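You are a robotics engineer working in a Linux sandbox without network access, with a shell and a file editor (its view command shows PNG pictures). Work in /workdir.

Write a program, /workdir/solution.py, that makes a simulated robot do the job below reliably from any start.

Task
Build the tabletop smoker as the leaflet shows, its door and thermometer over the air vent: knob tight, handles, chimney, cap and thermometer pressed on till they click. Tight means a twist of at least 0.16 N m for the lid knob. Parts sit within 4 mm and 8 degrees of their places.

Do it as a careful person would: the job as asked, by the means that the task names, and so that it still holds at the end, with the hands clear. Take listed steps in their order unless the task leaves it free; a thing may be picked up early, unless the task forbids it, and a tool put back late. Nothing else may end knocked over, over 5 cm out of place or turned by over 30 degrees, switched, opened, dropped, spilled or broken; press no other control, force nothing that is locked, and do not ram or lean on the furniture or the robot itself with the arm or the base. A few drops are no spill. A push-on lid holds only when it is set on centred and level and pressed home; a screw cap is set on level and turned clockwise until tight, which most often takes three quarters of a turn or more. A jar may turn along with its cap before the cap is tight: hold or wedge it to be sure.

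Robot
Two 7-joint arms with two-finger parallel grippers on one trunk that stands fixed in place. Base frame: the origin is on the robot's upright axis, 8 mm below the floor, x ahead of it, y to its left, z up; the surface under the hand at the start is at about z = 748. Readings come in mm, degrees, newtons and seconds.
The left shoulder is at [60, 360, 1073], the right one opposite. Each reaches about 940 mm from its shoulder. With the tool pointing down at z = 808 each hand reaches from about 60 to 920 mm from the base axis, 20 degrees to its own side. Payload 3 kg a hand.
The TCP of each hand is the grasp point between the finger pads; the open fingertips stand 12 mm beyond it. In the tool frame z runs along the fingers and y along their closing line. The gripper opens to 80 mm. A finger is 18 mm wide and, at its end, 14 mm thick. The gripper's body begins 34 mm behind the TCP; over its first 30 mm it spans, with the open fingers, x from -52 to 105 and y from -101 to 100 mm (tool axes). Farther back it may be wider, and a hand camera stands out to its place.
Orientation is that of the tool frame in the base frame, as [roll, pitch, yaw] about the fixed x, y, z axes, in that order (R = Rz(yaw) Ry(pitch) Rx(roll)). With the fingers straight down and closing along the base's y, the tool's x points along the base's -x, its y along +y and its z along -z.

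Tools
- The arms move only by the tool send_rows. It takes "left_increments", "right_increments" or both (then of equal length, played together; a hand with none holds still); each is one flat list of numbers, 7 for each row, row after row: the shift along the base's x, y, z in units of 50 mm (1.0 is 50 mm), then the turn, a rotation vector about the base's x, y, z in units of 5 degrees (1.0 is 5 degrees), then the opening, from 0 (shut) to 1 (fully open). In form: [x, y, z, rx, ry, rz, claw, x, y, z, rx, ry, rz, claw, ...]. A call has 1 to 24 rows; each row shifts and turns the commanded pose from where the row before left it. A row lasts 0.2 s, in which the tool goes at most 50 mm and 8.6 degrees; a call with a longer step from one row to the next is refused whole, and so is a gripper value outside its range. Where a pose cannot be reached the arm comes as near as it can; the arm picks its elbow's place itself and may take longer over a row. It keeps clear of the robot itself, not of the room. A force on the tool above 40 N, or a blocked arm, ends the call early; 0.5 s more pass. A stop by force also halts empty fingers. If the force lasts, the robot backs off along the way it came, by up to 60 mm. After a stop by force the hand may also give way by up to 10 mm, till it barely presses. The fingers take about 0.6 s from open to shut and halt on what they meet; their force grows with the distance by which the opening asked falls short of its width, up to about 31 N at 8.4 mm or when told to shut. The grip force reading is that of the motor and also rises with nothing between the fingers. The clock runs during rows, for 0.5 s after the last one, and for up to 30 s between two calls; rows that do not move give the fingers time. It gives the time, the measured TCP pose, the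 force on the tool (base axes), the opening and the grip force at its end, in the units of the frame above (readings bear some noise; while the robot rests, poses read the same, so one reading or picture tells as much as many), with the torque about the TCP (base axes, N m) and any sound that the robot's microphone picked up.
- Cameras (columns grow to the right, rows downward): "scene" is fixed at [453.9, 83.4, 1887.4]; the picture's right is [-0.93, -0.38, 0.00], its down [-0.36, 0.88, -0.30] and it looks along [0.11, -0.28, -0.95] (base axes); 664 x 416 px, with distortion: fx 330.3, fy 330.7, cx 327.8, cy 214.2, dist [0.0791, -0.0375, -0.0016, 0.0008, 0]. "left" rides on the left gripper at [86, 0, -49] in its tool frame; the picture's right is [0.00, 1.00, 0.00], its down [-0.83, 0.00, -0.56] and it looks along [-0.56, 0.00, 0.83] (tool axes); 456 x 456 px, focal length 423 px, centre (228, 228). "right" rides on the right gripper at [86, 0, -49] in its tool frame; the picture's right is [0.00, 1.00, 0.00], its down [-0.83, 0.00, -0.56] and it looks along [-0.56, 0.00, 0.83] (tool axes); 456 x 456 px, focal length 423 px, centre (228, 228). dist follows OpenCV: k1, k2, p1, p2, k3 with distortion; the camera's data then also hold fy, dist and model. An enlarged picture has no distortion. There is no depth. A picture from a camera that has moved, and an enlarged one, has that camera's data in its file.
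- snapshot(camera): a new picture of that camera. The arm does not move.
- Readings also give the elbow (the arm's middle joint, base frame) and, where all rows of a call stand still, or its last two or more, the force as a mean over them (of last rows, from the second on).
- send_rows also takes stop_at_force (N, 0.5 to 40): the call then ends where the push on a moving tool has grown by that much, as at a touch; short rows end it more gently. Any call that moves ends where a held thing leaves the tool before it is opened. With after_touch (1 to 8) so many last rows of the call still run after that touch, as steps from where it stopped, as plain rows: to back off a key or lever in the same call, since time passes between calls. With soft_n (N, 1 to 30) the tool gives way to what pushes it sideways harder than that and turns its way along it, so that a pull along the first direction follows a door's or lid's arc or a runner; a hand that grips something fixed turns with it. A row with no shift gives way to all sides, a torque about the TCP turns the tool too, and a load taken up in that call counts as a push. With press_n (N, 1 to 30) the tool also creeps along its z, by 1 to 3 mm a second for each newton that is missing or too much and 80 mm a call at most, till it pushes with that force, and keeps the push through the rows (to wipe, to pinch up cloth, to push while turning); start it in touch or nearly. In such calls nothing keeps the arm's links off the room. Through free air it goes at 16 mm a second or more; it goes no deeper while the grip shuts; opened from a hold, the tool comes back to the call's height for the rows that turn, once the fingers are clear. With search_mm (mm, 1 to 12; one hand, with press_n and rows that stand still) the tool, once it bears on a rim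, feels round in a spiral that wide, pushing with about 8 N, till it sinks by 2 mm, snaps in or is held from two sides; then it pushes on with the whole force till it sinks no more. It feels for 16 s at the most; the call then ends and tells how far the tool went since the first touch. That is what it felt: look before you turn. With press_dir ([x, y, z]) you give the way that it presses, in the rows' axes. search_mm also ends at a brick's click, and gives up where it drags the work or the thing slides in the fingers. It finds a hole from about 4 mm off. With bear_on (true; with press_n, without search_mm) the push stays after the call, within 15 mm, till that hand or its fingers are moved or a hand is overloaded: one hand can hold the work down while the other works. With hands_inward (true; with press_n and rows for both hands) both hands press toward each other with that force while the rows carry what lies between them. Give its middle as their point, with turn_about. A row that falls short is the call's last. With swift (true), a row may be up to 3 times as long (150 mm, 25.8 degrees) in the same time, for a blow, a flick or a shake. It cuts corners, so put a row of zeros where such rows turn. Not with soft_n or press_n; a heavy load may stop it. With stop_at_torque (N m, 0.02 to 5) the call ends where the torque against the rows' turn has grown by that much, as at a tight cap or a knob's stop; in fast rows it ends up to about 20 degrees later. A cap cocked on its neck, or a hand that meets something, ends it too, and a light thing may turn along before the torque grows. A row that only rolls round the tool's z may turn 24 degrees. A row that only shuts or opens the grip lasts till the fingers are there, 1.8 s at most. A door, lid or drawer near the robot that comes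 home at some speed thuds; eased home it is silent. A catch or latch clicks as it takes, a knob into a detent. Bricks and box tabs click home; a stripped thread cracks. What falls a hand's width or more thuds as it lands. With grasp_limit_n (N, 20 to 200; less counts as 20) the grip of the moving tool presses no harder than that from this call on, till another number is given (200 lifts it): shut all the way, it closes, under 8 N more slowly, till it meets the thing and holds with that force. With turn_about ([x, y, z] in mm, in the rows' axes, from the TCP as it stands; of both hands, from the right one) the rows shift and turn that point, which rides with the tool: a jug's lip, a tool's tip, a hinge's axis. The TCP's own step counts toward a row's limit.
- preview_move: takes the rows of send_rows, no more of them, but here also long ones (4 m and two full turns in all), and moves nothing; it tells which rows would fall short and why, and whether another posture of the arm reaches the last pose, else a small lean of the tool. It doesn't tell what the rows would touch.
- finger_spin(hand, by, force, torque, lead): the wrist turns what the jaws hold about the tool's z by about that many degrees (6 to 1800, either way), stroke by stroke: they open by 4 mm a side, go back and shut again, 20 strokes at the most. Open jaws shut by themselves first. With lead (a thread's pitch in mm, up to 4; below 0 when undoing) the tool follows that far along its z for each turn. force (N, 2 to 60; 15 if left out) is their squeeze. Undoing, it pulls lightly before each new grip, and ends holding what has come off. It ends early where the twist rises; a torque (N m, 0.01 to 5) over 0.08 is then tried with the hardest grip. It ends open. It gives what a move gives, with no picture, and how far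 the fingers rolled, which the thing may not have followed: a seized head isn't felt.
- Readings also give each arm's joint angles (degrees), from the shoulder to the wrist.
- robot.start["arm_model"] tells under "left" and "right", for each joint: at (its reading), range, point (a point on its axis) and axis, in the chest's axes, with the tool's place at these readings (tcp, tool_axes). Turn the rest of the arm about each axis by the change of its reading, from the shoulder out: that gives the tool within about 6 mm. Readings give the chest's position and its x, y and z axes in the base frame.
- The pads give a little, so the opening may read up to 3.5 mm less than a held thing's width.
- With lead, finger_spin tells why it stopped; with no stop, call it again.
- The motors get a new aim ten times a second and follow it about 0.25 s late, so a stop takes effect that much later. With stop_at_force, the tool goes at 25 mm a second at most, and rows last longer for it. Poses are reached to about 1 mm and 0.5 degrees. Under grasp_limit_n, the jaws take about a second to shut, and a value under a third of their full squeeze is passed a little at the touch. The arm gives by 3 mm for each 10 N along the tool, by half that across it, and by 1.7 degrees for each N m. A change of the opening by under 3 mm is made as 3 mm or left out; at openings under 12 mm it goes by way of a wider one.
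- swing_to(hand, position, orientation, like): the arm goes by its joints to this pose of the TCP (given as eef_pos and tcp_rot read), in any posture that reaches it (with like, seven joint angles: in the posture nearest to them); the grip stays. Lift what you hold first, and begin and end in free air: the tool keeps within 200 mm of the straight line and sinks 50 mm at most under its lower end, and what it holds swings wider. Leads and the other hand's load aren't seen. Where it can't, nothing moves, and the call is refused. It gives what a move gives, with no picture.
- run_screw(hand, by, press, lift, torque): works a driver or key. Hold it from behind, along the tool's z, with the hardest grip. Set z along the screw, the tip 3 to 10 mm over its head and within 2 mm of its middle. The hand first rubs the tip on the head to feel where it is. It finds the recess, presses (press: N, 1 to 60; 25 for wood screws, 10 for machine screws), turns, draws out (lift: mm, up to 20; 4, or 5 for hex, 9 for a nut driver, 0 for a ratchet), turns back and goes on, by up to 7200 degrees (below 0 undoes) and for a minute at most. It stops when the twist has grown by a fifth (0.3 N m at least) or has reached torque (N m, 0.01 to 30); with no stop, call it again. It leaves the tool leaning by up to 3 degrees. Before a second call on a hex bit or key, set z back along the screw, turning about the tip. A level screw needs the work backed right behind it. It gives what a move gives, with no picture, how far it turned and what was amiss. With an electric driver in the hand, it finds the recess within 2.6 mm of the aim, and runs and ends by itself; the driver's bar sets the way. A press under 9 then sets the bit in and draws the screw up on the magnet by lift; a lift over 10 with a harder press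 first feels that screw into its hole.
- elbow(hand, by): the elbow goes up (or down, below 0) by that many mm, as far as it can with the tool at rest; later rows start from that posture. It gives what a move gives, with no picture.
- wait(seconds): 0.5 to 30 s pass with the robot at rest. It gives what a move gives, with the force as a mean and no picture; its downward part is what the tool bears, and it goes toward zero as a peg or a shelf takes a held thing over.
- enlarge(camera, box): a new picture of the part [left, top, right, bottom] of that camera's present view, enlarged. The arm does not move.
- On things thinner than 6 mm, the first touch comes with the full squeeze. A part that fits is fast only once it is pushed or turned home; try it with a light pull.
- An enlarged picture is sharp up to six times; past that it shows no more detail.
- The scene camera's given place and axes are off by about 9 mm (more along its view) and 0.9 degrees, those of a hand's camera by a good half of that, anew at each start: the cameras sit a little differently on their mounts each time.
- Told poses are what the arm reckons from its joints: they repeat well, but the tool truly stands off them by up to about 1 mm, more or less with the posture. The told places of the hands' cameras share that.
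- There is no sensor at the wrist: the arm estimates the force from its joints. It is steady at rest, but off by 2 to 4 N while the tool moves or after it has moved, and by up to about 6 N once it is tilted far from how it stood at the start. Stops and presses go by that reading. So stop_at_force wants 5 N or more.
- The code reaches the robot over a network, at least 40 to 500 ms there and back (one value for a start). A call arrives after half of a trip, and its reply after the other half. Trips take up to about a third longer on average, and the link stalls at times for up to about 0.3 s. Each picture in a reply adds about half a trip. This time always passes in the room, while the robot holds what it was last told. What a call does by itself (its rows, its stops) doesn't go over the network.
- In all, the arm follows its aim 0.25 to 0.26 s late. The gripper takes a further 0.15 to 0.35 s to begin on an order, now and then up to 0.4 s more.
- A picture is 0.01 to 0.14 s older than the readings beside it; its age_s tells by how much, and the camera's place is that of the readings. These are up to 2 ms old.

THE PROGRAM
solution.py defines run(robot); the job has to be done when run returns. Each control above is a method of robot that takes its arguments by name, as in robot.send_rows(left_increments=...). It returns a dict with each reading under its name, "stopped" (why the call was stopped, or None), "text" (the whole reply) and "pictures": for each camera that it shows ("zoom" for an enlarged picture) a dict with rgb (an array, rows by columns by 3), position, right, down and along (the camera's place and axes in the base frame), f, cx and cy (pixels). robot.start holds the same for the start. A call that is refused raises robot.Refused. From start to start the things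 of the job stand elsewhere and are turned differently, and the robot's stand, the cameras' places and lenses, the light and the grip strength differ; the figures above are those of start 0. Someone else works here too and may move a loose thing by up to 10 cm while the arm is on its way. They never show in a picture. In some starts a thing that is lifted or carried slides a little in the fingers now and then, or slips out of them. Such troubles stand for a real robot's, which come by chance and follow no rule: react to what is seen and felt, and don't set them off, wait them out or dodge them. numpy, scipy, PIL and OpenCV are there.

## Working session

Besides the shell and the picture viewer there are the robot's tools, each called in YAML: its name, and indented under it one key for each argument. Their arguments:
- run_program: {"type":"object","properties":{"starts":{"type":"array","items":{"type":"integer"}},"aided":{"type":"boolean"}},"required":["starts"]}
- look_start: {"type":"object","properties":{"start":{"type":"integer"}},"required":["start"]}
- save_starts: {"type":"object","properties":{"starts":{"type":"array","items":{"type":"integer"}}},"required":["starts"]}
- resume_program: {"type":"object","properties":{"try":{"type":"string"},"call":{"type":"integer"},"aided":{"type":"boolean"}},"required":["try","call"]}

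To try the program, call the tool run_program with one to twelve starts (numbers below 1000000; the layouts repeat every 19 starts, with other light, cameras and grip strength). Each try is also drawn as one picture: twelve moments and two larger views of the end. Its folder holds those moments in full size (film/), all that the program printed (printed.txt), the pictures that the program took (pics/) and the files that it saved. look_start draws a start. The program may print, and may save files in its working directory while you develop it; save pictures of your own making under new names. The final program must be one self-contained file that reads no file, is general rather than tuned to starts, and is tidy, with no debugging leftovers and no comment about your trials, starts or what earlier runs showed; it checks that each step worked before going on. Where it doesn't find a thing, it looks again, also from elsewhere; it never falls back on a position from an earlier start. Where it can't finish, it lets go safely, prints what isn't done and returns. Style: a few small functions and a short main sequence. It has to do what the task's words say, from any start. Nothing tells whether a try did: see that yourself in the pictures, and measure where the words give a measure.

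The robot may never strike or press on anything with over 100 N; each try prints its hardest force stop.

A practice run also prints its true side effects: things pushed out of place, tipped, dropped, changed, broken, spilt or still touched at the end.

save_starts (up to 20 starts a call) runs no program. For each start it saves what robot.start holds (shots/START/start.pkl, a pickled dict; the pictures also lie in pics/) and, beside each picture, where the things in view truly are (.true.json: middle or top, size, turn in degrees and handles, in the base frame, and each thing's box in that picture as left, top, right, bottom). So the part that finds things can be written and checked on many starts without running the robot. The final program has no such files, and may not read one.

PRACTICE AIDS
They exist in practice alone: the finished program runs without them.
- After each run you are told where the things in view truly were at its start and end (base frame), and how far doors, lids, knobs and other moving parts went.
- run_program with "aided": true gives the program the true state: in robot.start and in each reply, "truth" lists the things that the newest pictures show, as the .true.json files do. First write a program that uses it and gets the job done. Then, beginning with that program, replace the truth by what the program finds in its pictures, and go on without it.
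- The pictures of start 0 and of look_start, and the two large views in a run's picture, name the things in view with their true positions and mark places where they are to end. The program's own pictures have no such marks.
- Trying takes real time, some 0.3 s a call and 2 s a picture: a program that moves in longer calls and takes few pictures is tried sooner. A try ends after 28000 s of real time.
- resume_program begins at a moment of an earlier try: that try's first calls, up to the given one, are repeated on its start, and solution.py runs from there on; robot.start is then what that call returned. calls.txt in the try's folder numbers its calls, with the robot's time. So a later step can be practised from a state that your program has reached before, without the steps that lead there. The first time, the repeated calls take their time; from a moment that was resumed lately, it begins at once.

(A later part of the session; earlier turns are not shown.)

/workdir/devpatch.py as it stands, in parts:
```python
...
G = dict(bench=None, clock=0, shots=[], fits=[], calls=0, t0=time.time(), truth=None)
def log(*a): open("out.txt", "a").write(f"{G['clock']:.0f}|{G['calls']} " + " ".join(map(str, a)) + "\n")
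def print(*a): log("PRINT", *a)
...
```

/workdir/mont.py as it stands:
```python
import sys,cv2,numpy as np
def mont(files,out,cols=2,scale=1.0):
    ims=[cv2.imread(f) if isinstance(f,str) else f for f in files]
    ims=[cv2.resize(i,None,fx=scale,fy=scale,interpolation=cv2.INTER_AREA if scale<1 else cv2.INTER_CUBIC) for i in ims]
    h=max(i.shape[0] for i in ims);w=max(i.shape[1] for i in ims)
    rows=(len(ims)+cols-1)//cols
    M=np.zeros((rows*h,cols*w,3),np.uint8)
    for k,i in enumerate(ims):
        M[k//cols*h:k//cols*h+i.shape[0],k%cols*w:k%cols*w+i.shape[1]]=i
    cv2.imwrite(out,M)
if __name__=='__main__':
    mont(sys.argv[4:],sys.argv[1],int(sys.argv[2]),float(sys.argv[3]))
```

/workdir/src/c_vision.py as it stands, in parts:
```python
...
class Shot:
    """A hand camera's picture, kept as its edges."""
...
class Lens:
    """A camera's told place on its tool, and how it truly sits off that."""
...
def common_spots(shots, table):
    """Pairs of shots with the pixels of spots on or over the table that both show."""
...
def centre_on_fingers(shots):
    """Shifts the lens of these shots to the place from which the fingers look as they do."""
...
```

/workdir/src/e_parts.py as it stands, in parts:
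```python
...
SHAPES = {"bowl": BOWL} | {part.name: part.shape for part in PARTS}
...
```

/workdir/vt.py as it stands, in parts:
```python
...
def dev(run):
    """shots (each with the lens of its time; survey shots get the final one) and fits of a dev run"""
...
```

```bash
cd /workdir && cat src/g_steps.py && cat mk.py && cat devpatch.py
```

```text
# ---------------------------------------------------------------- bringing a part to its seat

NUDGES = [np.eye(4)] + [about(at, frame(radius)) for radius in (1.3, 2.6) for at in around(0, 120, 240, 60, 180, 300)]


def feel(arm, goal, pace=2.5):
    """Goes toward the goal till the hand meets something. Gives the way that is left."""
    left = np.inf
    while True:
        stopped = arm.follow(goal, pace=pace, stop_at_force=6)
        before, left = left, norm(goal[:3, 3] - arm.pose[:3, 3])
        if not stopped or left < 4 or left > before - 1.5:
            return left


def reach(arm, goal):
    """Goes to a goal that should be free."""
    if feel(arm, goal, pace=4.5) > 4:
        raise Trouble(f"something is in the way of the {arm.name} hand")
    arm.aim(goal)


def descend(bench, pose, *held, load=None):
    """Travels over the loose things and feels its way down between them."""
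    bench.arm.travel(raised(pose, max(0, bench.table + TALLEST + 20 - pose[2, 3])), bench.skyline(*held), load)
    reach(bench.arm, pose)


def is_holding(grasp):
    return grasp.arm.opening == 0 and abs(grasp.arm.width - grasp.grip.width) < min(4, 0.75 * grasp.grip.width)


def let_go(arm, opening):
    if arm.push > 6:
        arm.stay(4, press_n=2, press_dir=DOWNWARD)
    arm.jaws(opening)
    arm.move(arm.pose @ BACK, pace=8)


def take(bench, part, grasp):
    arm, body = grasp.arm, bench.things[part.name]
    side_view = bench.inspect(part.name, heading(body.pose @ grasp.hold) - 60 * arm.side)
    arm.opening = grasp.grip.opening
    descend(bench, body.pose @ grasp.hold @ BACK)
    bench.locate(part.name, [side_view, arm.shoot()], LEANING if part.shape.radius < 50 else STANDING)
    arm.aim(body.pose @ grasp.hold @ BACK)
    reach(arm, body.pose @ grasp.hold)
    arm.jaws(0)
    if not is_holding(grasp):
        raise Trouble(f"the fingers did not close on the {part.name}")
    arm.move(raised(arm.pose, 35), pace=7)


def line_up(bench, part, grasp, host_view):
    """Finds, with both hands' cameras, how the part lies between the pads and where its host is."""
    arm, watcher = grasp.arm, bench.partner(grasp.arm)
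    body, host, own = bench.things[part.name], bench.things[part.host], arm.shoot()
    body.pose = arm.pose @ inv(grasp.hold)
    fit(host, [host_view, own], STANDING, bench.others(part.host))
    across, anchor = watcher.shoot(body), watcher.shoot(host)
    for shot in (across, anchor):
        shot.blockers += arm.bodies(arm.pose, arm.width)[:2]
    seen = match([host], [anchor], grid(0.5, 4, 4) @ anchor.pose[:3, :3].T, SHIFTED, bench.others(part.host))[0][1]
    across.told = frame(*host.middle - seen.middle) @ across.told
    pads = arm.pose @ frame(z=3)
    swung = [Body(part.shape, about(pads, frame(pitch=swing)) @ body.pose) for swing in range(-14, 15, 2)]
    found = match(swung, [own, across], grid(0.8, 10, 1, 10) @ pads[:3, :3].T, HELD, bench.others(part.name), pads)
    fit(body, [own, across], HELD, bench.others(part.name), pads)
    if found[0][0] > score(body, [own, across], bench.others(part.name)) + 0.02:
        body.pose = found[0][1].pose
    grasp.hold = inv(body.pose) @ arm.pose


def insert(bench, part, grasp, host_view):
    def over(height, nudge=np.eye(4)):
        return nudge @ raised(bench.seat(part) @ grasp.turn @ grasp.hold, height)

    arm = grasp.arm
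    arm.travel(over(part.headroom), bench.skyline(part.name), Body(part.shape, inv(grasp.hold)))
    bench.put(part.name, arm.pose @ inv(grasp.hold))
    bench.point(bench.partner(arm), part.name, heading(arm.pose) + 90, 400, 30, period=180)
    for count, nudge in enumerate(NUDGES):
        if count in (0, 1, 7):
            reach(arm, over(part.headroom))
            line_up(bench, part, grasp, host_view)
            arm.aim(over(part.headroom))
        reach(arm, over(part.depth + 5, nudge))
        feel(arm, over(-2, nudge))
        height = arm.pose[2, 3] - over(0)[2, 3]
        if height < (3 if part.fastening == "loose" else max(part.depth / 2, part.depth - 10)):
            return
    raise Trouble(f"the {part.name} does not go into its seat")


def set_down(bench, part, grasp, pose):
    bench.partner(grasp.arm).park(bench.skyline())
    descend(bench, raised(pose @ grasp.hold, 50), part.name, load=Body(part.shape, inv(grasp.hold)))
    feel(grasp.arm, raised(pose @ grasp.hold, -2))
    bench.put(part.name, pose)


def bring(bench, part):
    """Sets the part into its seat, or else back where it was."""
    grasp = choose_grasp(bench, part)
    bench.use(grasp.arm)
    host_view, origin = bench.face(part.host), None
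    try:
        take(bench, part, grasp)
        origin = bench.things[part.name].pose
        insert(bench, part, grasp, host_view)
        bench.put(part.name, bench.seat(part))
        bench.carriers[part.name], origin = part.host, None
        if part.fastening == "press":
            press(bench, (12, 18, 24, 24), CLICKING.index(part) + 1)
    finally:
        if origin is not None and is_holding(grasp):
            set_down(bench, part, grasp, origin)
        let_go(grasp.arm, max(grasp.arm.opening, grasp.grip.release))
        bench.partner(grasp.arm).park(bench.skyline())


# ---------------------------------------------------------------- fastening

def press(bench, forces, clicks):
    """Presses down ever harder till so many parts have clicked."""
    for force in forces:
        if bench.clicks < clicks:
            bench.arm.stay(8, press_n=force, press_dir=DOWNWARD)


def push_on(bench, part, clicks):
    """Presses on the part's top with shut fingers."""
    body, others = Body(part.shape, bench.seat(part)), bench.others(part.name)
    poses = [(tilt, body.pose @ tool_pose([0, 0, part.shape.bounds.high[2] + 4], yaw, tilt) @ frame(z=-12))
             for yaw in range(0, 360, 90) for tilt in range(-24, 25, 6)]
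    options = [(arm.strain(raised(pose, 30)) + abs(tilt) / 3 + 5 * (arm is not bench.arm), (arm, pose))
               for arm in bench.arms for tilt, pose in poses]
    choice = cheapest(options, lambda option: risk(*option, 0, 0, body, others))
    if choice is not None:
        arm, pose = choice
        bench.use(arm)
        arm.opening = 0
        descend(bench, raised(pose, 30))
        feel(arm, raised(pose, -5), pace=1.5)
        press(bench, (12, 18, 24, 30, 30, 30), clicks)
        let_go(arm, 0)


def click_home(bench, part):
    """Makes sure that this part has clicked, and that none before it has popped out."""
    clicks = CLICKING.index(part) + 1
    for other in reversed(CLICKING[:clicks]):
        if bench.clicks < clicks:
            push_on(bench, other, clicks)
    if bench.clicks < clicks:
        raise Trouble(f"the {part.name} did not click")


def widest_stroke(bench):
    """The arm that can turn the knob farthest in one grip, and its poses from first to last."""
    head, options = apply(bench.things["lid"].pose, np.array([0, 0, 81.5])), []
    for arm, tilt in itertools.product(bench.arms, (0, 3, 6, 10)):
        middle = arm.polar(tool_pose(head, 0))[1] - 45 * arm.side
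        poses = [tool_pose(head, middle + spin, tilt) for spin in range(140, -141, -20)]
        for fine, run in itertools.groupby(poses, lambda pose: arm.strain(pose) < np.inf):
            run = list(run)
            options.append((fine * len(run) / (3 + tilt), (arm, run)))
    return ranked(options)[0][1]


@contextlib.contextmanager
def at_knob(bench, arm, pose):
    """Has the open hand around the knob for a while."""
    bench.use(arm)
    arm.opening = 60
    arm.travel(pose @ BACK, bench.skyline())
    try:
        reach(arm, pose)
        yield
    finally:
        let_go(arm, 60)


def grip_knob(arm):
    arm.jaws(0)
    if abs(arm.width - 30) > 4:
        raise Trouble("the fingers did not close on the knob")


def turn_knob(arm, poses):
    """One stroke, bearing down so that the lid stays. Gives its angle and whether the knob stopped it."""
    bear = dict(press_n=20, press_dir=DOWNWARD, bear_on=True)
    arm.move(*arm.leg(arm.polar(arm.pose), arm.polar(poses[0])))
    arm.aim(poses[0])
    grip_knob(arm)
    arm.stay(4, **bear)
    stopped = arm.send(np.tile([0, 0, 0, 0, 0, -20 / 7], (7 * len(poses) - 7, 1)), stop_at_torque=0.35, **bear)
    arm.stay(4, press_n=2, press_dir=DOWNWARD)
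    arm.jaws(60)
    return arm.polar(poses[0])[3] - arm.polar(arm.pose)[3], "torque" in (stopped or "")


def tighten(bench):
    """Turns the knob till it holds against fresh grips, the more of them the sooner it stops."""
    bench.face("lid")
    (arm, poses), turned, stops = widest_stroke(bench), 0, 0
    with at_knob(bench, arm, poses[0]):
        while stops < (2 if turned > 3 * 360 else 4):
            if turned > 8 * 360:
                raise Trouble("the knob does not get tight")
            angle, held = turn_knob(arm, poses)
            turned, stops = turned + angle, held * (1 + stops * (angle < 45))


def square_lid(bench):
    """Turns the lid by its tight knob till its front is over the vent."""
    for _ in range(4):
        bench.face("lid")
        off = wrap(yaw_of(bench.things["bowl"].pose) - yaw_of(bench.things["lid"].pose))
        if abs(off) < 2.5:
            return
        arm, poses = widest_stroke(bench)
        pose = poses[len(poses) // 2]
        turned = about(frame(*pose[:3, 3]), frame(yaw=off)) @ pose
        with at_knob(bench, arm, pose):
            grip_knob(arm)
            arm.move(raised(pose, 3), raised(turned, 3), turned, pace=1)
        bench.put("lid", bench.things["lid"].pose @ frame(yaw=off))
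    raise Trouble("the lid does not stay over the vent")


# ---------------------------------------------------------------- the job

def fit_part(bench, part):
    if not bench.is_seated(part):
        bring(bench, part)
    if part in CLICKING:
        click_home(bench, part)
    elif part.fastening == "screw":
        tighten(bench)
        square_lid(bench)
    else:
        bench.face(part.name)
        bench.locate(part.host, [bench.arm.shoot()])
        if not bench.is_seated(part):
            raise Trouble(f"the {part.name} does not sit right")


def install(bench, part):
    """Fits a part; after a trouble it looks around and tries again."""
    doubtful = {part.host, part.name} & bench.lost
    for _ in range(5):
        try:
            for name in doubtful:
                bench.review(name)
            return fit_part(bench, part)
        except Trouble as trouble:
            print(f"{part.name}: {trouble}")
            doubtful = {trouble.about or part.name}
    raise Trouble(f"the {part.name} could not be fitted")


def run(robot):
    bench, to_do = Bench(robot), list(PARTS)
    try:
        bench.survey()
        while to_do:
            install(bench, to_do[0])
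            to_do.pop(0)
        print("The smoker is built.")
    except (Trouble, robot.Refused) as trouble:
        print(f"Stopped: {trouble}. Not done: {', '.join(part.name for part in to_do)}.")
    for arm in (bench.partner(bench.arm), bench.arm):
        with contextlib.suppress(Trouble, robot.Refused):
            arm.park(bench.skyline())
"""mk.py [final] [last=PART] [from=RUN:PART]  -> solution.py"""
import glob,sys,pickle,numpy as np
A=dict((a.split('=')+[1])[:2] for a in sys.argv[1:])
s=''.join(open(f).read() for f in sorted(glob.glob('/workdir/src/*.py')))
if 'final' not in A:
    st=None
    if 'from' in A:
        r,p=A['from'].split(':'); st=pickle.load(open(f'runs/{r}/dev.pkl','rb'))['states'][p]; print('resume at call',st['call'])
        st=dict(st,part=p,table=float(st['table']),things={k:(n,P.tolist()) for k,(n,P) in st['things'].items()},lens=[(m.tolist(),e.tolist()) for m,e in st['lens']])
    s+=f"\nSTATE={st!r}\nLAST={A.get('last')!r}\n"+open('devpatch.py').read()+(open(A['extra']).read() if 'extra' in A else '')
compile(s,'solution.py','exec'); open('/workdir/solution.py','w').write(s); print(len(s.split('\n')),'lines')


# ======== development logging
import sys, time, pickle, traceback, builtins
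np.set_printoptions(precision=1, suppress=True, linewidth=200)
G = dict(bench=None, clock=0, shots=[], fits=[], calls=0, t0=time.time(), truth=None)
def log(*a): open("out.txt", "a").write(f"{G['clock']:.0f}|{G['calls']} " + " ".join(map(str, a)) + "\n")
def print(*a): log("PRINT", *a)
def six(P): return np.r_[P[:3, 3], turn_of(P)].round(1)
def who(): return [f.name for f in traceback.extract_stack()[:-2] if f.name not in ("wrapped", "<genexpr>", "<lambda>")]
def sname(shape): return next((k for k, v in globals().items() if v is shape and k.isupper()), "?")
class Spy:
    def __init__(s, r): s.r = r; s.start = r.start; s.Refused = r.Refused
    def __getattr__(s, n):
        def call(**k):
            r = getattr(s.r, n)(**k); G["calls"] += 1; G["clock"] = r.get("clock", G["clock"])
            if n in ("snapshot", "enlarge"): G["truth"] = r.get("truth")
            h = "left" if "left_increments" in k or k.get("hand") == "left" else "right"
            extra = [x[:260] for x in r["text"].split("\n") if x and not x.startswith(("left_", "right_", "chest", "clock")) and "joints allow" not in x] if n != "snapshot" else []
            extra = [x[:17] if "changed by as much" in x else x for x in extra]
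            extra = [x.replace("; the commanded pose is now the measured one", "") for x in extra if "stops so far" not in x]
            if any("heard" in x or len(x) > 17 and "stopped" in x for x in extra): log("EVENT", "/".join(who()[-4:-1]), *extra)
            opts = {a: b for a, b in k.items() if "increments" not in a and a != "press_dir"}
            if n == "send_rows" and (opts or extra or not any(k[h + "_increments"][:6])) or n == "swing_to":
                log("   .", "/".join(who()[-4:-1]), h[0], opts if n == "send_rows" else n, np.array(r[h + "_eef_pos"]), "F", np.array(r[h + "_ft_force"]), "Tz", r[h + "_ft_torque"][2], "w", r[h + "_width"], *extra)
            return r
        return call
_shot = Shot.__init__
def shot_init(s, picture, lens, opening):
    _shot(s, picture, lens, opening); b = G["bench"]; s.i = len(G["shots"]); G["recent"] = G.get("recent", [])[-2:] + [s]
    G["shots"].append(dict(picture, cam=next(a.name for a in b.arms if a.lens is lens), opening=opening, mount=lens.mount, error=lens.error, truth=G["truth"], call=G["calls"], table=b.table,
                           tag=G.get("part", "") + ":" + "/".join(who()[-4:-1]), things={k: (sname(v.shape), v.pose) for k, v in b.things.items() if k not in b.lost}, tool=b.arm.pose, q=b.arm.joints))
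Shot.__init__ = shot_init
def note_fit(body, shots, others, tag, before, slack=None, about=None):
    G["fits"].append(dict(shape=sname(body.shape), before=before, pose=body.pose, shots=[s.i for s in shots], others=[(sname(v.shape), v.pose) for v in others], who=tag, part=G.get("part"), slack=slack, about=about))
    for s in shots: G["shots"][s.i].update(told=s.told, holder=(s.blockers[1].pose, G["bench"].arm.width) if len(s.blockers) > 1 else None)
    log(f"  fit#{len(G['fits']) - 1}", tag, sname(body.shape), [s.i for s in shots], "by", np.r_[(body.pose - before)[:3, 3], turn_of(body.pose @ inv(before))], "at", np.r_[body.pose[:3, 3], yaw_of(body.pose)], "score", [round(float(score(body, [s], others)), 2) for s in shots])
_locate = Bench.locate
def locate(b, name, shots, slack=STANDING):
    before = b.things[name].pose
    try: _locate(b, name, shots, slack)
    finally: note_fit(b.things[name], shots, b.others(name), "locate", before, slack)
Bench.locate = locate
_line_up = line_up
def line_up(b, p, g, v):
    host, hold = b.things[p.host].pose, g.hold; _line_up(b, p, g, v); own, across, anchor = G["recent"]
    note_fit(b.things[p.host], [v, own, anchor], b.others(p.host), "host", host, STANDING)
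    note_fit(b.things[p.name], [own, across], b.others(p.name), "held", g.arm.pose @ inv(hold), HELD, g.arm.pose @ frame(z=3))
    log("  ANCHOR", (across.told - anchor.told)[:3, 3], "angle", round(wrap(heading(b.partner(g.arm).pose) - heading(g.arm.pose))))
def traced(name, after=None, owner=None):
    f = getattr(owner, name) if owner else globals()[name]
    def wrapped(*a, **k):
        if name == "install": G["part"] = a[1].name; log("==", a[1].name, f"real {time.time() - G['t0']:.0f} cpu {time.process_time():.0f}"); dump()
        r = f(*a, **k)
        if after: log(" ", name, after(r, *a))
        return r
    setattr(owner, name, wrapped) if owner else globals().__setitem__(name, wrapped)
def dump():
    b = G["bench"]
    G.setdefault("states", {})[G.get("part")] = dict(call=G["calls"], table=b.table, things={k: (sname(v.shape), v.pose) for k, v in b.things.items()}, lens=[(a.lens.mount, a.lens.error) for a in b.arms], arm=b.arms.index(b.arm), lost=set(b.lost), carriers=dict(b.carriers), clicks=b.clicks)
traced("install")
traced("choose_grasp", lambda g, b, p: f"{g.arm.name} grip {p.grips.index(g.grip) if g.grip in p.grips else -1} tilt {-np.degrees(np.arcsin(g.hold[2, 0])):.0f} j3 {g.arm.joints[2]}")
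traced("feel", lambda r, a, g, *k: f"{who()[-1]} off {(a.pose - g)[:3, 3]}")
traced("line_up", lambda r, b, p, g, v: f"HOLD {p.name} {six(G['hold'] @ inv(g.hold))}")
traced("take", lambda r, b, p, g: G.__setitem__("hold", g.hold) or f"w {g.arm.width}")
traced("turn_knob", lambda r, *a: r)
traced("insert", lambda r, b, p, g, v: f"IN {p.name} {six(inv(b.seat(p)) @ g.arm.pose @ inv(g.turn @ g.hold))}")
traced("is_seated", lambda r, b, p: f"{r} {six(inv(b.seat(p)) @ b.things[p.name].pose)}", Bench)
traced("survey", lambda r, b: f"table {b.table:.1f} lens {[six(a.lens.error) for a in b.arms]} missing {set(SHAPES) - set(b.things)}", Bench)
_init = Bench.__init__
def bench_init(s, robot):
    G["bench"] = s; _init(s, robot)
    if STATE:
        s.table, s.arm = STATE["table"], s.arms[STATE["arm"]]; s.things = {k: Body(globals()[n], np.array(p)) for k, (n, p) in STATE["things"].items()}
        for a, (m, e) in zip(s.arms, STATE["lens"]): a.lens = Lens(np.array(m), np.array(e))
        s.survey = lambda: None; s.lost, s.carriers, s.arms[0].clicks, s.arms[1].clicks = STATE["lost"], STATE["carriers"], STATE["clicks"], 0
        del PARTS[:[p.name for p in PARTS].index(STATE["part"])]
    if LAST: del PARTS[[p.name for p in PARTS].index(LAST) + 1:]
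Bench.__init__ = bench_init
_run = run
def run(robot):
    try: _run(Spy(robot))
    except Exception: log("CRASH", traceback.format_exc())
    finally:
        log(f"END real {time.time() - G['t0']:.0f} cpu {time.process_time():.0f}")
        pickle.dump({k: G.get(k) for k in ("shots", "fits", "states")}, open("dev.pkl", "wb"))
```

```bash
cd /workdir && python3 - <<'E'
s=open('devpatch.py').read()
s=s.replace('''log(f"END real {time.time() - G['t0']:.0f} cpu {time.process_time():.0f}")''','''log(f"END real {time.time() - G['t0']:.0f} cpu {time.process_time():.0f} rss {resource.getrusage(resource.RUSAGE_SELF).ru_maxrss >> 10}")''')
s=s.replace("import sys, time, pickle","import resource, sys, time, pickle")
s=s.replace("missing {set(SHAPES) - set(b.things)}","missing {b.lost} rss {resource.getrusage(resource.RUSAGE_SELF).ru_maxrss >> 10}")
open('devpatch.py','w').write(s)
E
python3 mk.py; cat rep.sh seg.sh; cat vt.py; free -m
```

```text
1418 lines
#!/bin/bash
# rep.sh RUN : brief report
for d in runs/$1*; do echo "## ${d#runs/} $(grep -o 'END.*' $d/out.txt) probes: $(awk '/== /{if(n>1)printf "%s=%d ",p,n; p=$3$4; sub("real","",p); n=0} /feel insert/{n++} END{if(n>1)printf "%s=%d",p,n}' $d/out.txt)"
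grep -E "PRINT|CRASH|Error|EVENT" $d/out.txt | grep -v -E "heard: snap$|torque against|twist" | sed 's/stops so far.*//; s/Not done.*//' | grep -v -E "EVENT [^ ]* (stopped in row [0-9]+ *)?$" | cut -c1-${2:-200} | head -${3:-12}; done
#!/bin/bash
# seg.sh RUN_start PART [regex] [maxbytes]
awk -v p="== $2" '/ == /{on=index($0,p)>0} on' runs/$1/out.txt | grep -E "${3:-.}" | grep -v EVENT | sed "s/{'stop_at_force': 6}//; s/Tz [-0-9.]* //; s/  */ /g; s/-0\. /0 /g; s/\. / /g; s/\[ /[/g" | cut -c1-170 | head -c ${4:-4000}
import glob,pickle,sys,time
exec(''.join(open(f).read() for f in sorted(glob.glob('/workdir/src/*.py'))))
from mont import mont
np.set_printoptions(precision=2,suppress=True,linewidth=170)
def T(p,R): M=np.eye(4); M[:3,:3]=R; M[:3,3]=p; return M
def told(p): return T(p['position'],Rotation.from_matrix(np.transpose([p['right'],p['down'],p['along']])).as_matrix())
def mounts(n):
    st=pickle.load(open(f'/workdir/shots/{n%19}/start.pkl','rb'))
    return {h:inv(frame(*st[h+'_eef_pos'],*st[h+'_tcp_rot']))@told(st['pictures'][h]) for h in ('left','right')}
def load(run,lens=None):
    d=glob.glob(f'/workdir/runs/{run}')[0]; n=int(d.split('start')[1]); L=pickle.load(open(d+'/log.pkl','rb'))
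    lens=lens or {h:Lens(m,np.eye(4)) for h,m in mounts(n).items()}
    S=[]
    for i,p in enumerate(L):
        if p['cam']=='scene': continue
        s=Shot(p,lens[p['cam']],p.get('w',{}).get(p['cam'],80)); s.tag=p.get('tag'); s.cam=p['cam']; s.p=p; s.i=i; S.append(s)
    return S,lens
def lens0():
    C=pickle.load(open('/workdir/cal0.pkl','rb')); return {h:Lens(m,frame(*C[h][:6])) for h,m in mounts(0).items()}
NAMES=dict(bowl=(BOWL,3.2),basket=(BASKET,0),chunk=(CHUNK,0),barrel=(BARREL,-5.5),door=(DOOR,0),pan=(PAN,0),grate=(GRATE,0),lid=(LID,0),handle=(HANDLE,0),knob=(KNOB,0),chimney=(CHIMNEY,0),cap=(CAP,0),thermometer=(THERMOMETER,0),stand=(STAND,0),rest=(REST,0),leaflet=(LEAFLET,96))
FULL='fire bowl,charcoal basket,hickory chunk,smoker barrel,fire door,water pan,cooking grate,smoker lid,side handle,lid knob,chimney,chimney cap,lid thermometer,parts stand,handle rest,leaflet'.split(',')
def bodies(tr):
    W={}
    for x in tr:
        n=x['name'].split()[-1]
        if x['name'] in FULL:
            sh,dx=NAMES[n]; b=Body(sh,frame(*x['centre'][:2],x['foot_top_z'][0],yaw=x['yaw']+90)@frame(-dx))
            if n in W and n in('handle','leaflet') and norm(W[n].middle-b.middle)>5: n+='2'
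            W[n]=b
    return W
def truth(run): return bodies(pickle.load(open(glob.glob(f'/workdir/runs/{run}')[0]+'/truth.pkl','rb')))
RUNS=[f'015_start{n}' for n in(1,2,3,4)]+[f'016_start{n}' for n in(8,9,11,13,14,15,17,19)]
def draw(s,bs,others=(),size=456,crop=True,label='',flip=True):
    px=[s.project(s.outline(b,[o for o in list(others)+list(bs)])[0]) for b in bs]
    px=np.vstack(px) if px else np.zeros((0,2))
    c,r=((px.max(0)+px.min(0))/2,np.ptp(px,axis=0).max()/2*1.12+6) if crop and len(px) else (s.size/2,s.size[0]/2)
    k=size/2/r*(-1 if flip else 1); M=np.array([[k,0,size/2-k*c[0]],[0,k,size/2-k*c[1]]])
    im=cv2.warpAffine(s.rgb[...,::-1].copy(),M,(size,size),flags=cv2.INTER_CUBIC); im=(255*(im/255.)**.7).astype(np.uint8)
    for q in px@M[:,:2].T+M[:,2]: cv2.circle(im,tuple(np.int32(q*16)),10,(0,255,0),-1,cv2.LINE_AA,4)
    cv2.putText(im,str(label),(3,14),0,.5,(0,255,255)); return im
def show(ims,cols=4): mont(ims,'/workdir/pics/a.png',cols)
def dev(run):
    """shots (each with the lens of its time; survey shots get the final one) and fits of a dev run"""
    D=pickle.load(open(glob.glob(f'/workdir/runs/{run}')[0]+'/dev.pkl','rb'))
    class Lazy(dict):
        def __missing__(S,i):
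            p=D['shots'][i]; e=p if p['things'] else next((q for q in D['shots'] if q['things'] and q['cam']==p['cam']),None)
            e=e['error'] if e else list(D['states'].values())[0]['lens'][p['cam']=='right'][1]
            s=Shot(p,Lens(p['mount'],e),p['opening']); s.p=p; s.i=i; s.tag=p['tag']; s.cam=p['cam']; s.things={k:Body(globals()[n],P) for k,(n,P) in p['things'].items()}; S[i]=s
            s.told=p.get('told',s.told)
            if p.get('holder'): s.blockers+=[Body(finger_shape(round(p['holder'][1])),p['holder'][0]),Body(WRIST,p['holder'][0])]
            return s
    return Lazy(),D
def B(pairs): return [Body(globals()[n],P) for n,P in pairs if n in globals()]
def zoom(s,bs,P,c,r,size=520):
    im=draw(s,bs,size=456*4,crop=False); q=(456-s.project(apply(P,np.array(c,float))))*4; k=r*4*s.focal/norm(apply(P,np.array(c,float))-s.pose[:3,3])
    M=np.array([[size/2/k,0,size/2-q[0]*size/2/k],[0,size/2/k,size/2-q[1]*size/2/k]]); return cv2.warpAffine(im,M,(size,size))
Run 018: after a t               total        used        free      shared  buff/cache   available
Mem:            3984         363        3523          13         322        3621
Swap:              0           0           0
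```

run_program:
  starts: [0,8]
  aided: true

```text
start 0: the program ran to its end; ended at 1600 s after 816 calls; force stops 0; side effects: none; picture: runs/022_start0/film.png
truly, at the start (base frame, mm): fire bowl middle [650.0, -298.0, 798.0], turned -119.0 degrees; charcoal basket middle [643.0, -78.0, 769.0], turned -129.0 degrees; hickory chunk middle [516.0, -114.0, 766.0], turned -111.0 degrees; smoker barrel middle [901.0, -166.0, 814.0], turned -144.0 degrees; fire door middle [372.0, -399.0, 792.0], turned -119.0 degrees; water pan middle [337.0, -559.0, 780.0], turned -125.0 degrees; cooking grate middle [705.0, 111.0, 761.0], turned -109.0 degrees; smoker lid middle [553.0, -492.0, 783.0], turned -100.0 degrees; side handle middle [552.0, -691.0, 771.0], turned -99.0 degrees; side handle middle [544.0, -741.0, 771.0], turned -99.0 degrees; chimney middle [437.0, -284.0, 788.0], turned -119.0 degrees; chimney cap middle [410.0, -334.0, 772.0], turned -119.0 degrees; lid thermometer middle [467.0, -231.0, 784.0], turned -119.0 degrees; parts stand middle [415.0, -323.0, 771.0], turned -119.0 degrees
truly, at the end (base frame, mm): fire bowl middle [650.0, -298.0, 798.0], turned -119.0 degrees; smoker barrel middle [644.0, -294.0, 902.0], turned -118.0 degrees; fire door middle [563.0, -251.0, 894.0], turned -118.0 degrees; water pan middle [650.0, -296.0, 907.0], turned -79.0 degrees; smoker lid middle [647.0, -296.0, 995.0], turned -120.0 degrees; side handle middle [702.0, -197.0, 945.0], turned -118.0 degrees; side handle middle [595.0, -396.0, 945.0], turned -118.0 degrees; lid knob middle [647.0, -296.0, 1033.0], turned 179.0 degrees; chimney middle [686.0, -319.0, 1046.0], turned -136.0 degrees; chimney cap middle [686.0,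 -319.0, 1081.0], turned -122.0 degrees; lid thermometer middle [608.0, -273.0, 1015.0], turned -123.0 degrees

start 8: the program ran to its end; ended at 1670 s after 818 calls; force stops 0; side effects: none; picture: runs/022_start8/film.png
truly, at the start (base frame, mm): fire bowl middle [704.0, -257.0, 795.0], turned -111.0 degrees; charcoal basket middle [624.0, -52.0, 766.0], turned -133.0 degrees; hickory chunk middle [508.0, -137.0, 763.0], turned 173.0 degrees; smoker barrel middle [923.0, -143.0, 811.0], turned -116.0 degrees; fire door middle [409.0, -390.0, 789.0], turned -126.0 degrees; water pan middle [360.0, -656.0, 777.0], turned -172.0 degrees; cooking grate middle [723.0, 152.0, 758.0], turned -103.0 degrees; smoker lid middle [600.0, -465.0, 780.0], turned -106.0 degrees; side handle middle [617.0, -668.0, 768.0], turned -139.0 degrees; side handle middle [579.0, -701.0, 768.0], turned -139.0 degrees; lid knob middle [435.0, -503.0, 762.0], turned -164.0 degrees; chimney middle [488.0, -283.0, 785.0], turned -126.0 degrees; chimney cap middle [454.0, -330.0, 769.0], turned -126.0 degrees; lid thermometer middle [524.0, -235.0, 781.0], turned -126.0 degrees; parts stand middle [461.0, -320.0, 768.0], turned -126.0 degrees
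truly, at the end (base frame, mm): smoker barrel middle [697.0, -255.0, 899.0], turned -111.0 degrees; fire door middle [613.0, -222.0, 891.0], turned -111.0 degrees; water pan middle [703.0, -255.0, 904.0], turned -116.0 degrees; smoker lid middle [702.0, -256.0, 992.0], turned -112.0 degrees; side handle middle [743.0, -151.0, 942.0], turned -109.0 degrees; side handle middle [662.0, -362.0, 942.0], turned -109.0 degrees; lid knob middle [702.0, -256.0, 1030.0], turned -141.0 degrees; chimney middle [743.0, -273.0, 1043.0], turned -128.0 degrees; chimney cap middle [743.0, -273.0, 1078.0], turned -127.0 degrees; lid thermometer middle [659.0, -238.0, 1012.0], turned -113.0 degrees
```

```bash
cd /workdir && ./rep.sh 022 | head -c 3000; grep -E "survey|HOLD|ANCHOR| IN |held" runs/022_start0/out.txt | cut -c1-170 | head -c 7000
```

```text
## 022_start0 END real 2524 cpu 225 rss 638 probes: 
1237|624 EVENT fit_part/tighten/turn_knob stopped in row 23 (right hand): the torque grew by the amount asked
1302|648 EVENT fit_part/tighten/turn_knob stopped in row 20 (right hand): the torque grew by the amount asked
1313|655 EVENT fit_part/tighten/turn_knob stopped in row 3 (right hand): the torque grew by the amount asked
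1595|815 PRINT The smoker is built.
## 022_start8 END real 2769 cpu 222 rss 639 probes: barrel=2 
1357|648 EVENT fit_part/tighten/turn_knob stopped in row 21 (right hand): the torque grew by the amount asked
1371|657 EVENT fit_part/tighten/turn_knob stopped in row 4 (right hand): the torque grew by the amount asked
1665|817 PRINT The smoker is built.
97|52   survey table 748.5 lens [array([ 3.4,  1. , -0.3,  0.1, -0.1,  0.4]), array([ -4.5,  -2.1, -10.7,  -0.5,  -0.3,  -0.2])] missing set() rss 638
186|84   fit#4 held BASKET [19, 20] by [ 0.1  2.9  0.3  1.5 -0.2 -0.1] at [ 647.3 -293.1  860.1  -13.5] score [0.26, 0.3]
186|84   ANCHOR [-0.6 -0.  -0.5] angle -105
186|84   line_up HOLD basket [-0.6  2.9  0.3  1.5  0.2 -0.1]
198|92   insert IN basket [ 0.2  0.2  0.3 -0.   0.1 -0.1]
272|135   fit#11 held CHUNK [27, 28] by [ 0.7  1.3  0.2  0.5 -0.4  0. ] at [ 648.  -296.2  843.6  -28.1] score [0.26, 0.29]
272|135   ANCHOR [-0.7 -0.4 -0.4] angle -120
272|135   line_up HOLD chunk [-0.   1.4  0.2  0.6 -0.1  0. ]
280|139   insert IN chunk [ 0.3  0.5  0.2 -0.  -0.1 -0. ]
353|182   fit#18 held BARREL [35, 36] by [-1.7  0.5 -1.   0.3  0.8 -0. ] at [ 645.4 -296.   859.2  -28.6] score [0.33, 0.39]
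353|182   ANCHOR [-0.3 -0.1 -0.4] angle 135
353|182   line_up HOLD barrel [-1.7 -0.4 -1.  -0.1  0.8 -0. ]
364|190   insert IN barrel [ 0.2 -0.9 -0.2 -0.   0.   0.1]
448|237   fit#25 held DOOR [43, 44] by [ 0.  -0.   0.3 -0.5  0.2 -0.2] at [ 562.6 -250.8  980.6  -28.9] score [0.41, 0.35]
448|237   ANCHOR [ 0.1 -0.1  1.1] angle 120
448|237   line_up HOLD door [ 0.  -0.   0.3 -0.5 -0.1 -0.2]
462|243   insert IN door [ 0.3  0.4  0.8 -0.3 -0.   0.3]
550|287   fit#32 held HANDLE [51, 52] by [-0.  -1.6  2.1 -1.6 -0.5 -1.1] at [ 701.8 -199.3  981.5  -29.6] score [0.24, 0.3]
550|287   ANCHOR [-0.4  1.2 -0.3] angle -60
550|287   line_up HOLD left handle [ 0.7 -1.4  2.1 -1.2 -1.3 -1.1]
562|296   insert IN left handle [ 0.2  0.6  1.9  0.  -0.   0.2]
657|346   fit#37 held HANDLE [57, 58] by [-0.5 -0.1  0.  -0.2  1.4 -0.2] at [ 593.8 -397.8  980.5  -28.5] score [0.26, 0.34]
657|346   ANCHOR [-0.3  1.3 -0.3] angle -75
657|346   line_up HOLD right handle [-0.4 -0.3  0.  -0.9  1.1 -0.2]
665|351   insert IN right handle [ 0.3  0.1  2.1  0.4 -0.2 -0.1]
771|399   fit#42 held PAN [63, 64] by [-0.3  0.7 -0.6  0.2  0.5 -0. ] at [ 648.6 -295.7  979.    46.6] score [0.32, 0.35]
771|399   ANCHOR [-0.9  0.9  0.1] angle -105
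771|399   line_up HOLD pan [ 0.3  0.7 -0.6  0.5  0.1 -0. ]
782|403   insert IN pan [ 0.4  0.   0.1 -0.1  0.2 -0.1]
858|445   fit#49 held GRATE [71, 72] by [-0.6 -0.   0.4 -0.1 -0.4  0.1] at [ 648.2 -297.1  980.2  -28. ] score [0.28, 0.11]
858|445   ANCHOR [-0.3  0.3 -0.4] angle -105
858|445   line_up HOLD grate [-0.5 -0.3  0.4  0.1 -0.4  0.1]
870|453   insert IN grate [ 0.5  0.5  1.4 -0.1 -0.2 -0.1]
945|498   fit#56 held LID [79, 80] by [ 0.2 -0.2 -0.5 -0.8  0.1 -0.1] at [ 648.9 -297.   979.2  -28.3] score [0.27, 0.23]
945|498   ANCHOR [ 0.1  0.7 -0.7] angle -120
945|498   line_up HOLD lid [ 0.2 -0.1 -0.5 -0.8 -0.3 -0.1]
955|506   insert IN lid [ 0.3 -0.9  1.  -0.1  0.   0.3]
1037|553   fit#63 held KNOB [87, 88] by [-0.3 -0.3 -0.1 -0.1  0.3 -0. ] at [ 647.5 -297.  1043.    47.3] score [0.33, 0.34]
1037|553   ANCHOR [-1.3 -1.6 -0.4] angle -134
1037|553   line_up HOLD knob [-0.4  0.  -0.1  0.1  0.2 -0. ]
1048|562   insert IN knob [-0.2 -0.2  4.   0.   0.  -0.1]
1397|702   fit#71 held CHIMNEY [96, 97] by [ 0.2 -0.  -0.2 -0.1 -0.3 -0. ] at [ 685.8 -318.8 1043.6  -45.6] score [0.34, 0.34]
1397|702   ANCHOR [-0.7 -1.7 -0.2] angle -120
1397|702   line_up HOLD chimney [ 0.2  0.1 -0.2  0.2 -0.3 -0. ]
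1407|710   insert IN chimney [ 0.3  0.1  1.1  0.  -0.1 -0.2]
1484|752   fit#76 held CAP [102, 103] by [-0.4  0.2  1.3 -0.3  0.8 -0. ] at [ 685.2 -318.4 1090.9  -31.3] score [0.25, 0.28]
1484|752   ANCHOR [-0.7 -2.1 -0.9] angle -120
1484|752   line_up HOLD cap [-0.4 -0.1  1.3 -0.7  0.5 -0. ]
1494|760   insert IN cap [ 0.4 -0.4  0.8 -0.2  0.3 -0. ]
1564|798   fit#81 held THERMOMETER [108, 109] by [ 3.6  2.2  2.4  2.1 -3.7  0.1] at [ 610.1 -270.4 1045.7  -30.3] score [0.28, 0.29]
1564|798   ANCHOR [-1.3 -0.6  0.4] angle -90
1564|798   line_up HOLD thermometer [ 2.   3.7  2.4  3.7 -2.1  0.1]
1575|807   insert IN thermometer [-0.1  0.4 23.9  0.1 -0.1  0.1]
```

View /workdir/runs/022_start8/film.png

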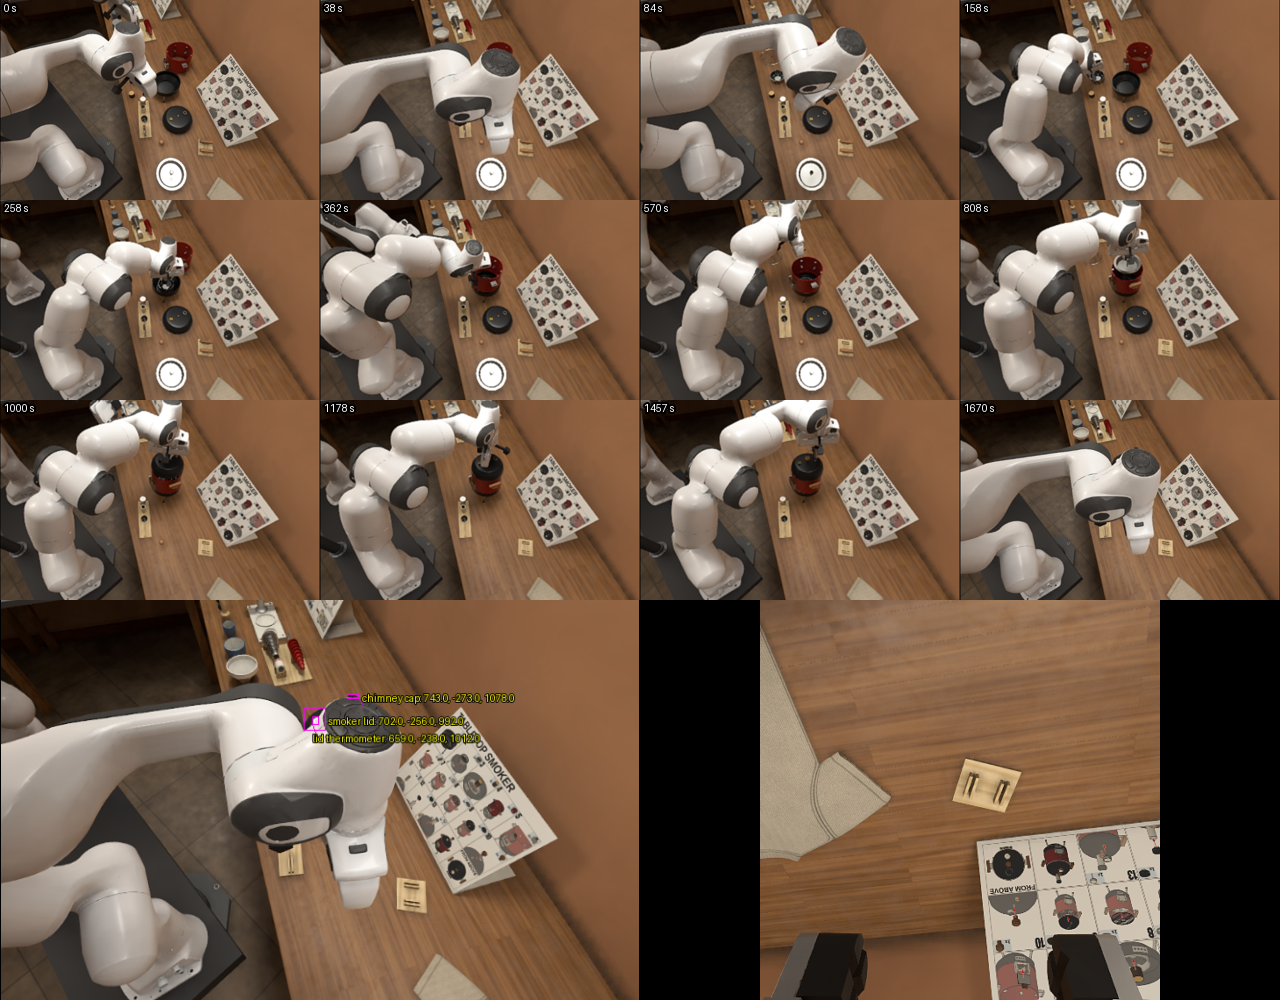

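```bash
cd /workdir && export OMP_NUM_THREADS=1 OPENBLAS_NUM_THREADS=1 && cp -r src src_022 && cat > m1.py <<'E'
from vt import *
import resource
rss=lambda: resource.getrusage(resource.RUSAGE_SELF).ru_maxrss>>10
print(rss())
S,D=dev('022_start0'); P=D['shots'][:16]; del S; D=None; print('loaded',rss())
lens={p['cam']:Lens(p['mount'],np.eye(4)) for p in P}
shots=[Shot(p,lens[p['cam']],p['opening']) for p in P]; print('shots',rss())
t=time.time()
for l in lens.values(): centre_on_fingers([s for s in shots if s.lens is l]); print(l.error[:3,3])
print('centre',rss(),time.time()-t)
pairs=common_spots(shots,740); print('spots',rss())
E
python3 m1.py; cat ed.py sf.py; ls -la runs/022_start0 | head; df -h /workdir | tail -1
```

```text
96
loaded 162
shots 215
[ 3.2   0.95 -0.57]
[ -4.81  -1.29 -11.07]
centre 691 5.073798894882202
spots 691
def sub(f,a,b):
    import glob
    f=glob.glob(f'/workdir/src/{f}*')[0] if len(f)==1 else f
    s=open(f).read(); assert s.count(a)==1,(f,a,s.count(a)); open(f,'w').write(s.replace(a,b))
def redef(f,head,new):
    """replace the def/class starting with head (incl. indentation) by new text"""
    import glob,re
    f=glob.glob(f'/workdir/src/{f}*')[0] if len(f)==1 else f
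    L=open(f).read().split('\n'); I=[i for i,l in enumerate(L) if l.lstrip().startswith(head)]; assert len(I)==1,(head,I)
    i=I[0]; ind=len(L[i])-len(L[i].lstrip()); j=i+1
    while j<len(L) and (not L[j].strip() or len(L[j])-len(L[j].lstrip())>ind): j+=1
    k=j
    while not L[j-1].strip(): j-=1
    open(f,'w').write('\n'.join(L[:i]+(new.strip('\n').split('\n')+L[j:] if new else L[k:])))
"""sf.py RUN "[fit idx]" cols size [full] [last] : overlays of logged fits"""
from vt import *
ims=[]
for spec in sys.argv[1].split(';'):
    r,idx=spec.split(':'); S,D=dev(r)
    for k in eval(idx):
        f=D['fits'][k]; b=Body(globals()[f['shape']],f['pose'])
        for i in f['shots'][-1 if 'last' in sys.argv else 0:]: ims.append(draw(S[i],[b],B(f['others']),int(sys.argv[3]),'full' not in sys.argv,f"{r.split('start')[1]} #{k} s{i} {f['who']} {f['shape']}"))
show(ims,int(sys.argv[2]))
total 69776
drwxr-xr-x  4 agent agent     4096 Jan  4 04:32 .
drwxr-xr-x 46 agent agent     4096 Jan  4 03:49 ..
-rw-r--r--  1 agent agent    17355 Jan  1  1970 calls.txt
-rw-r--r--  1 agent agent 69658120 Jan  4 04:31 dev.pkl
drwxr-xr-x  2 agent agent     4096 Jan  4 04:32 film
-rw-r--r--  1 agent agent  1629448 Jan  1  1970 film.png
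-rw-r--r--  1 agent agent    39573 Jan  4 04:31 out.txt
drwxr-xr-x  2 agent agent    12288 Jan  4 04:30 pics
-rw-r--r--  1 agent agent        0 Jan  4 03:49 printed.txt
/dev/vda        252G  3.4G   78G   5% /
```

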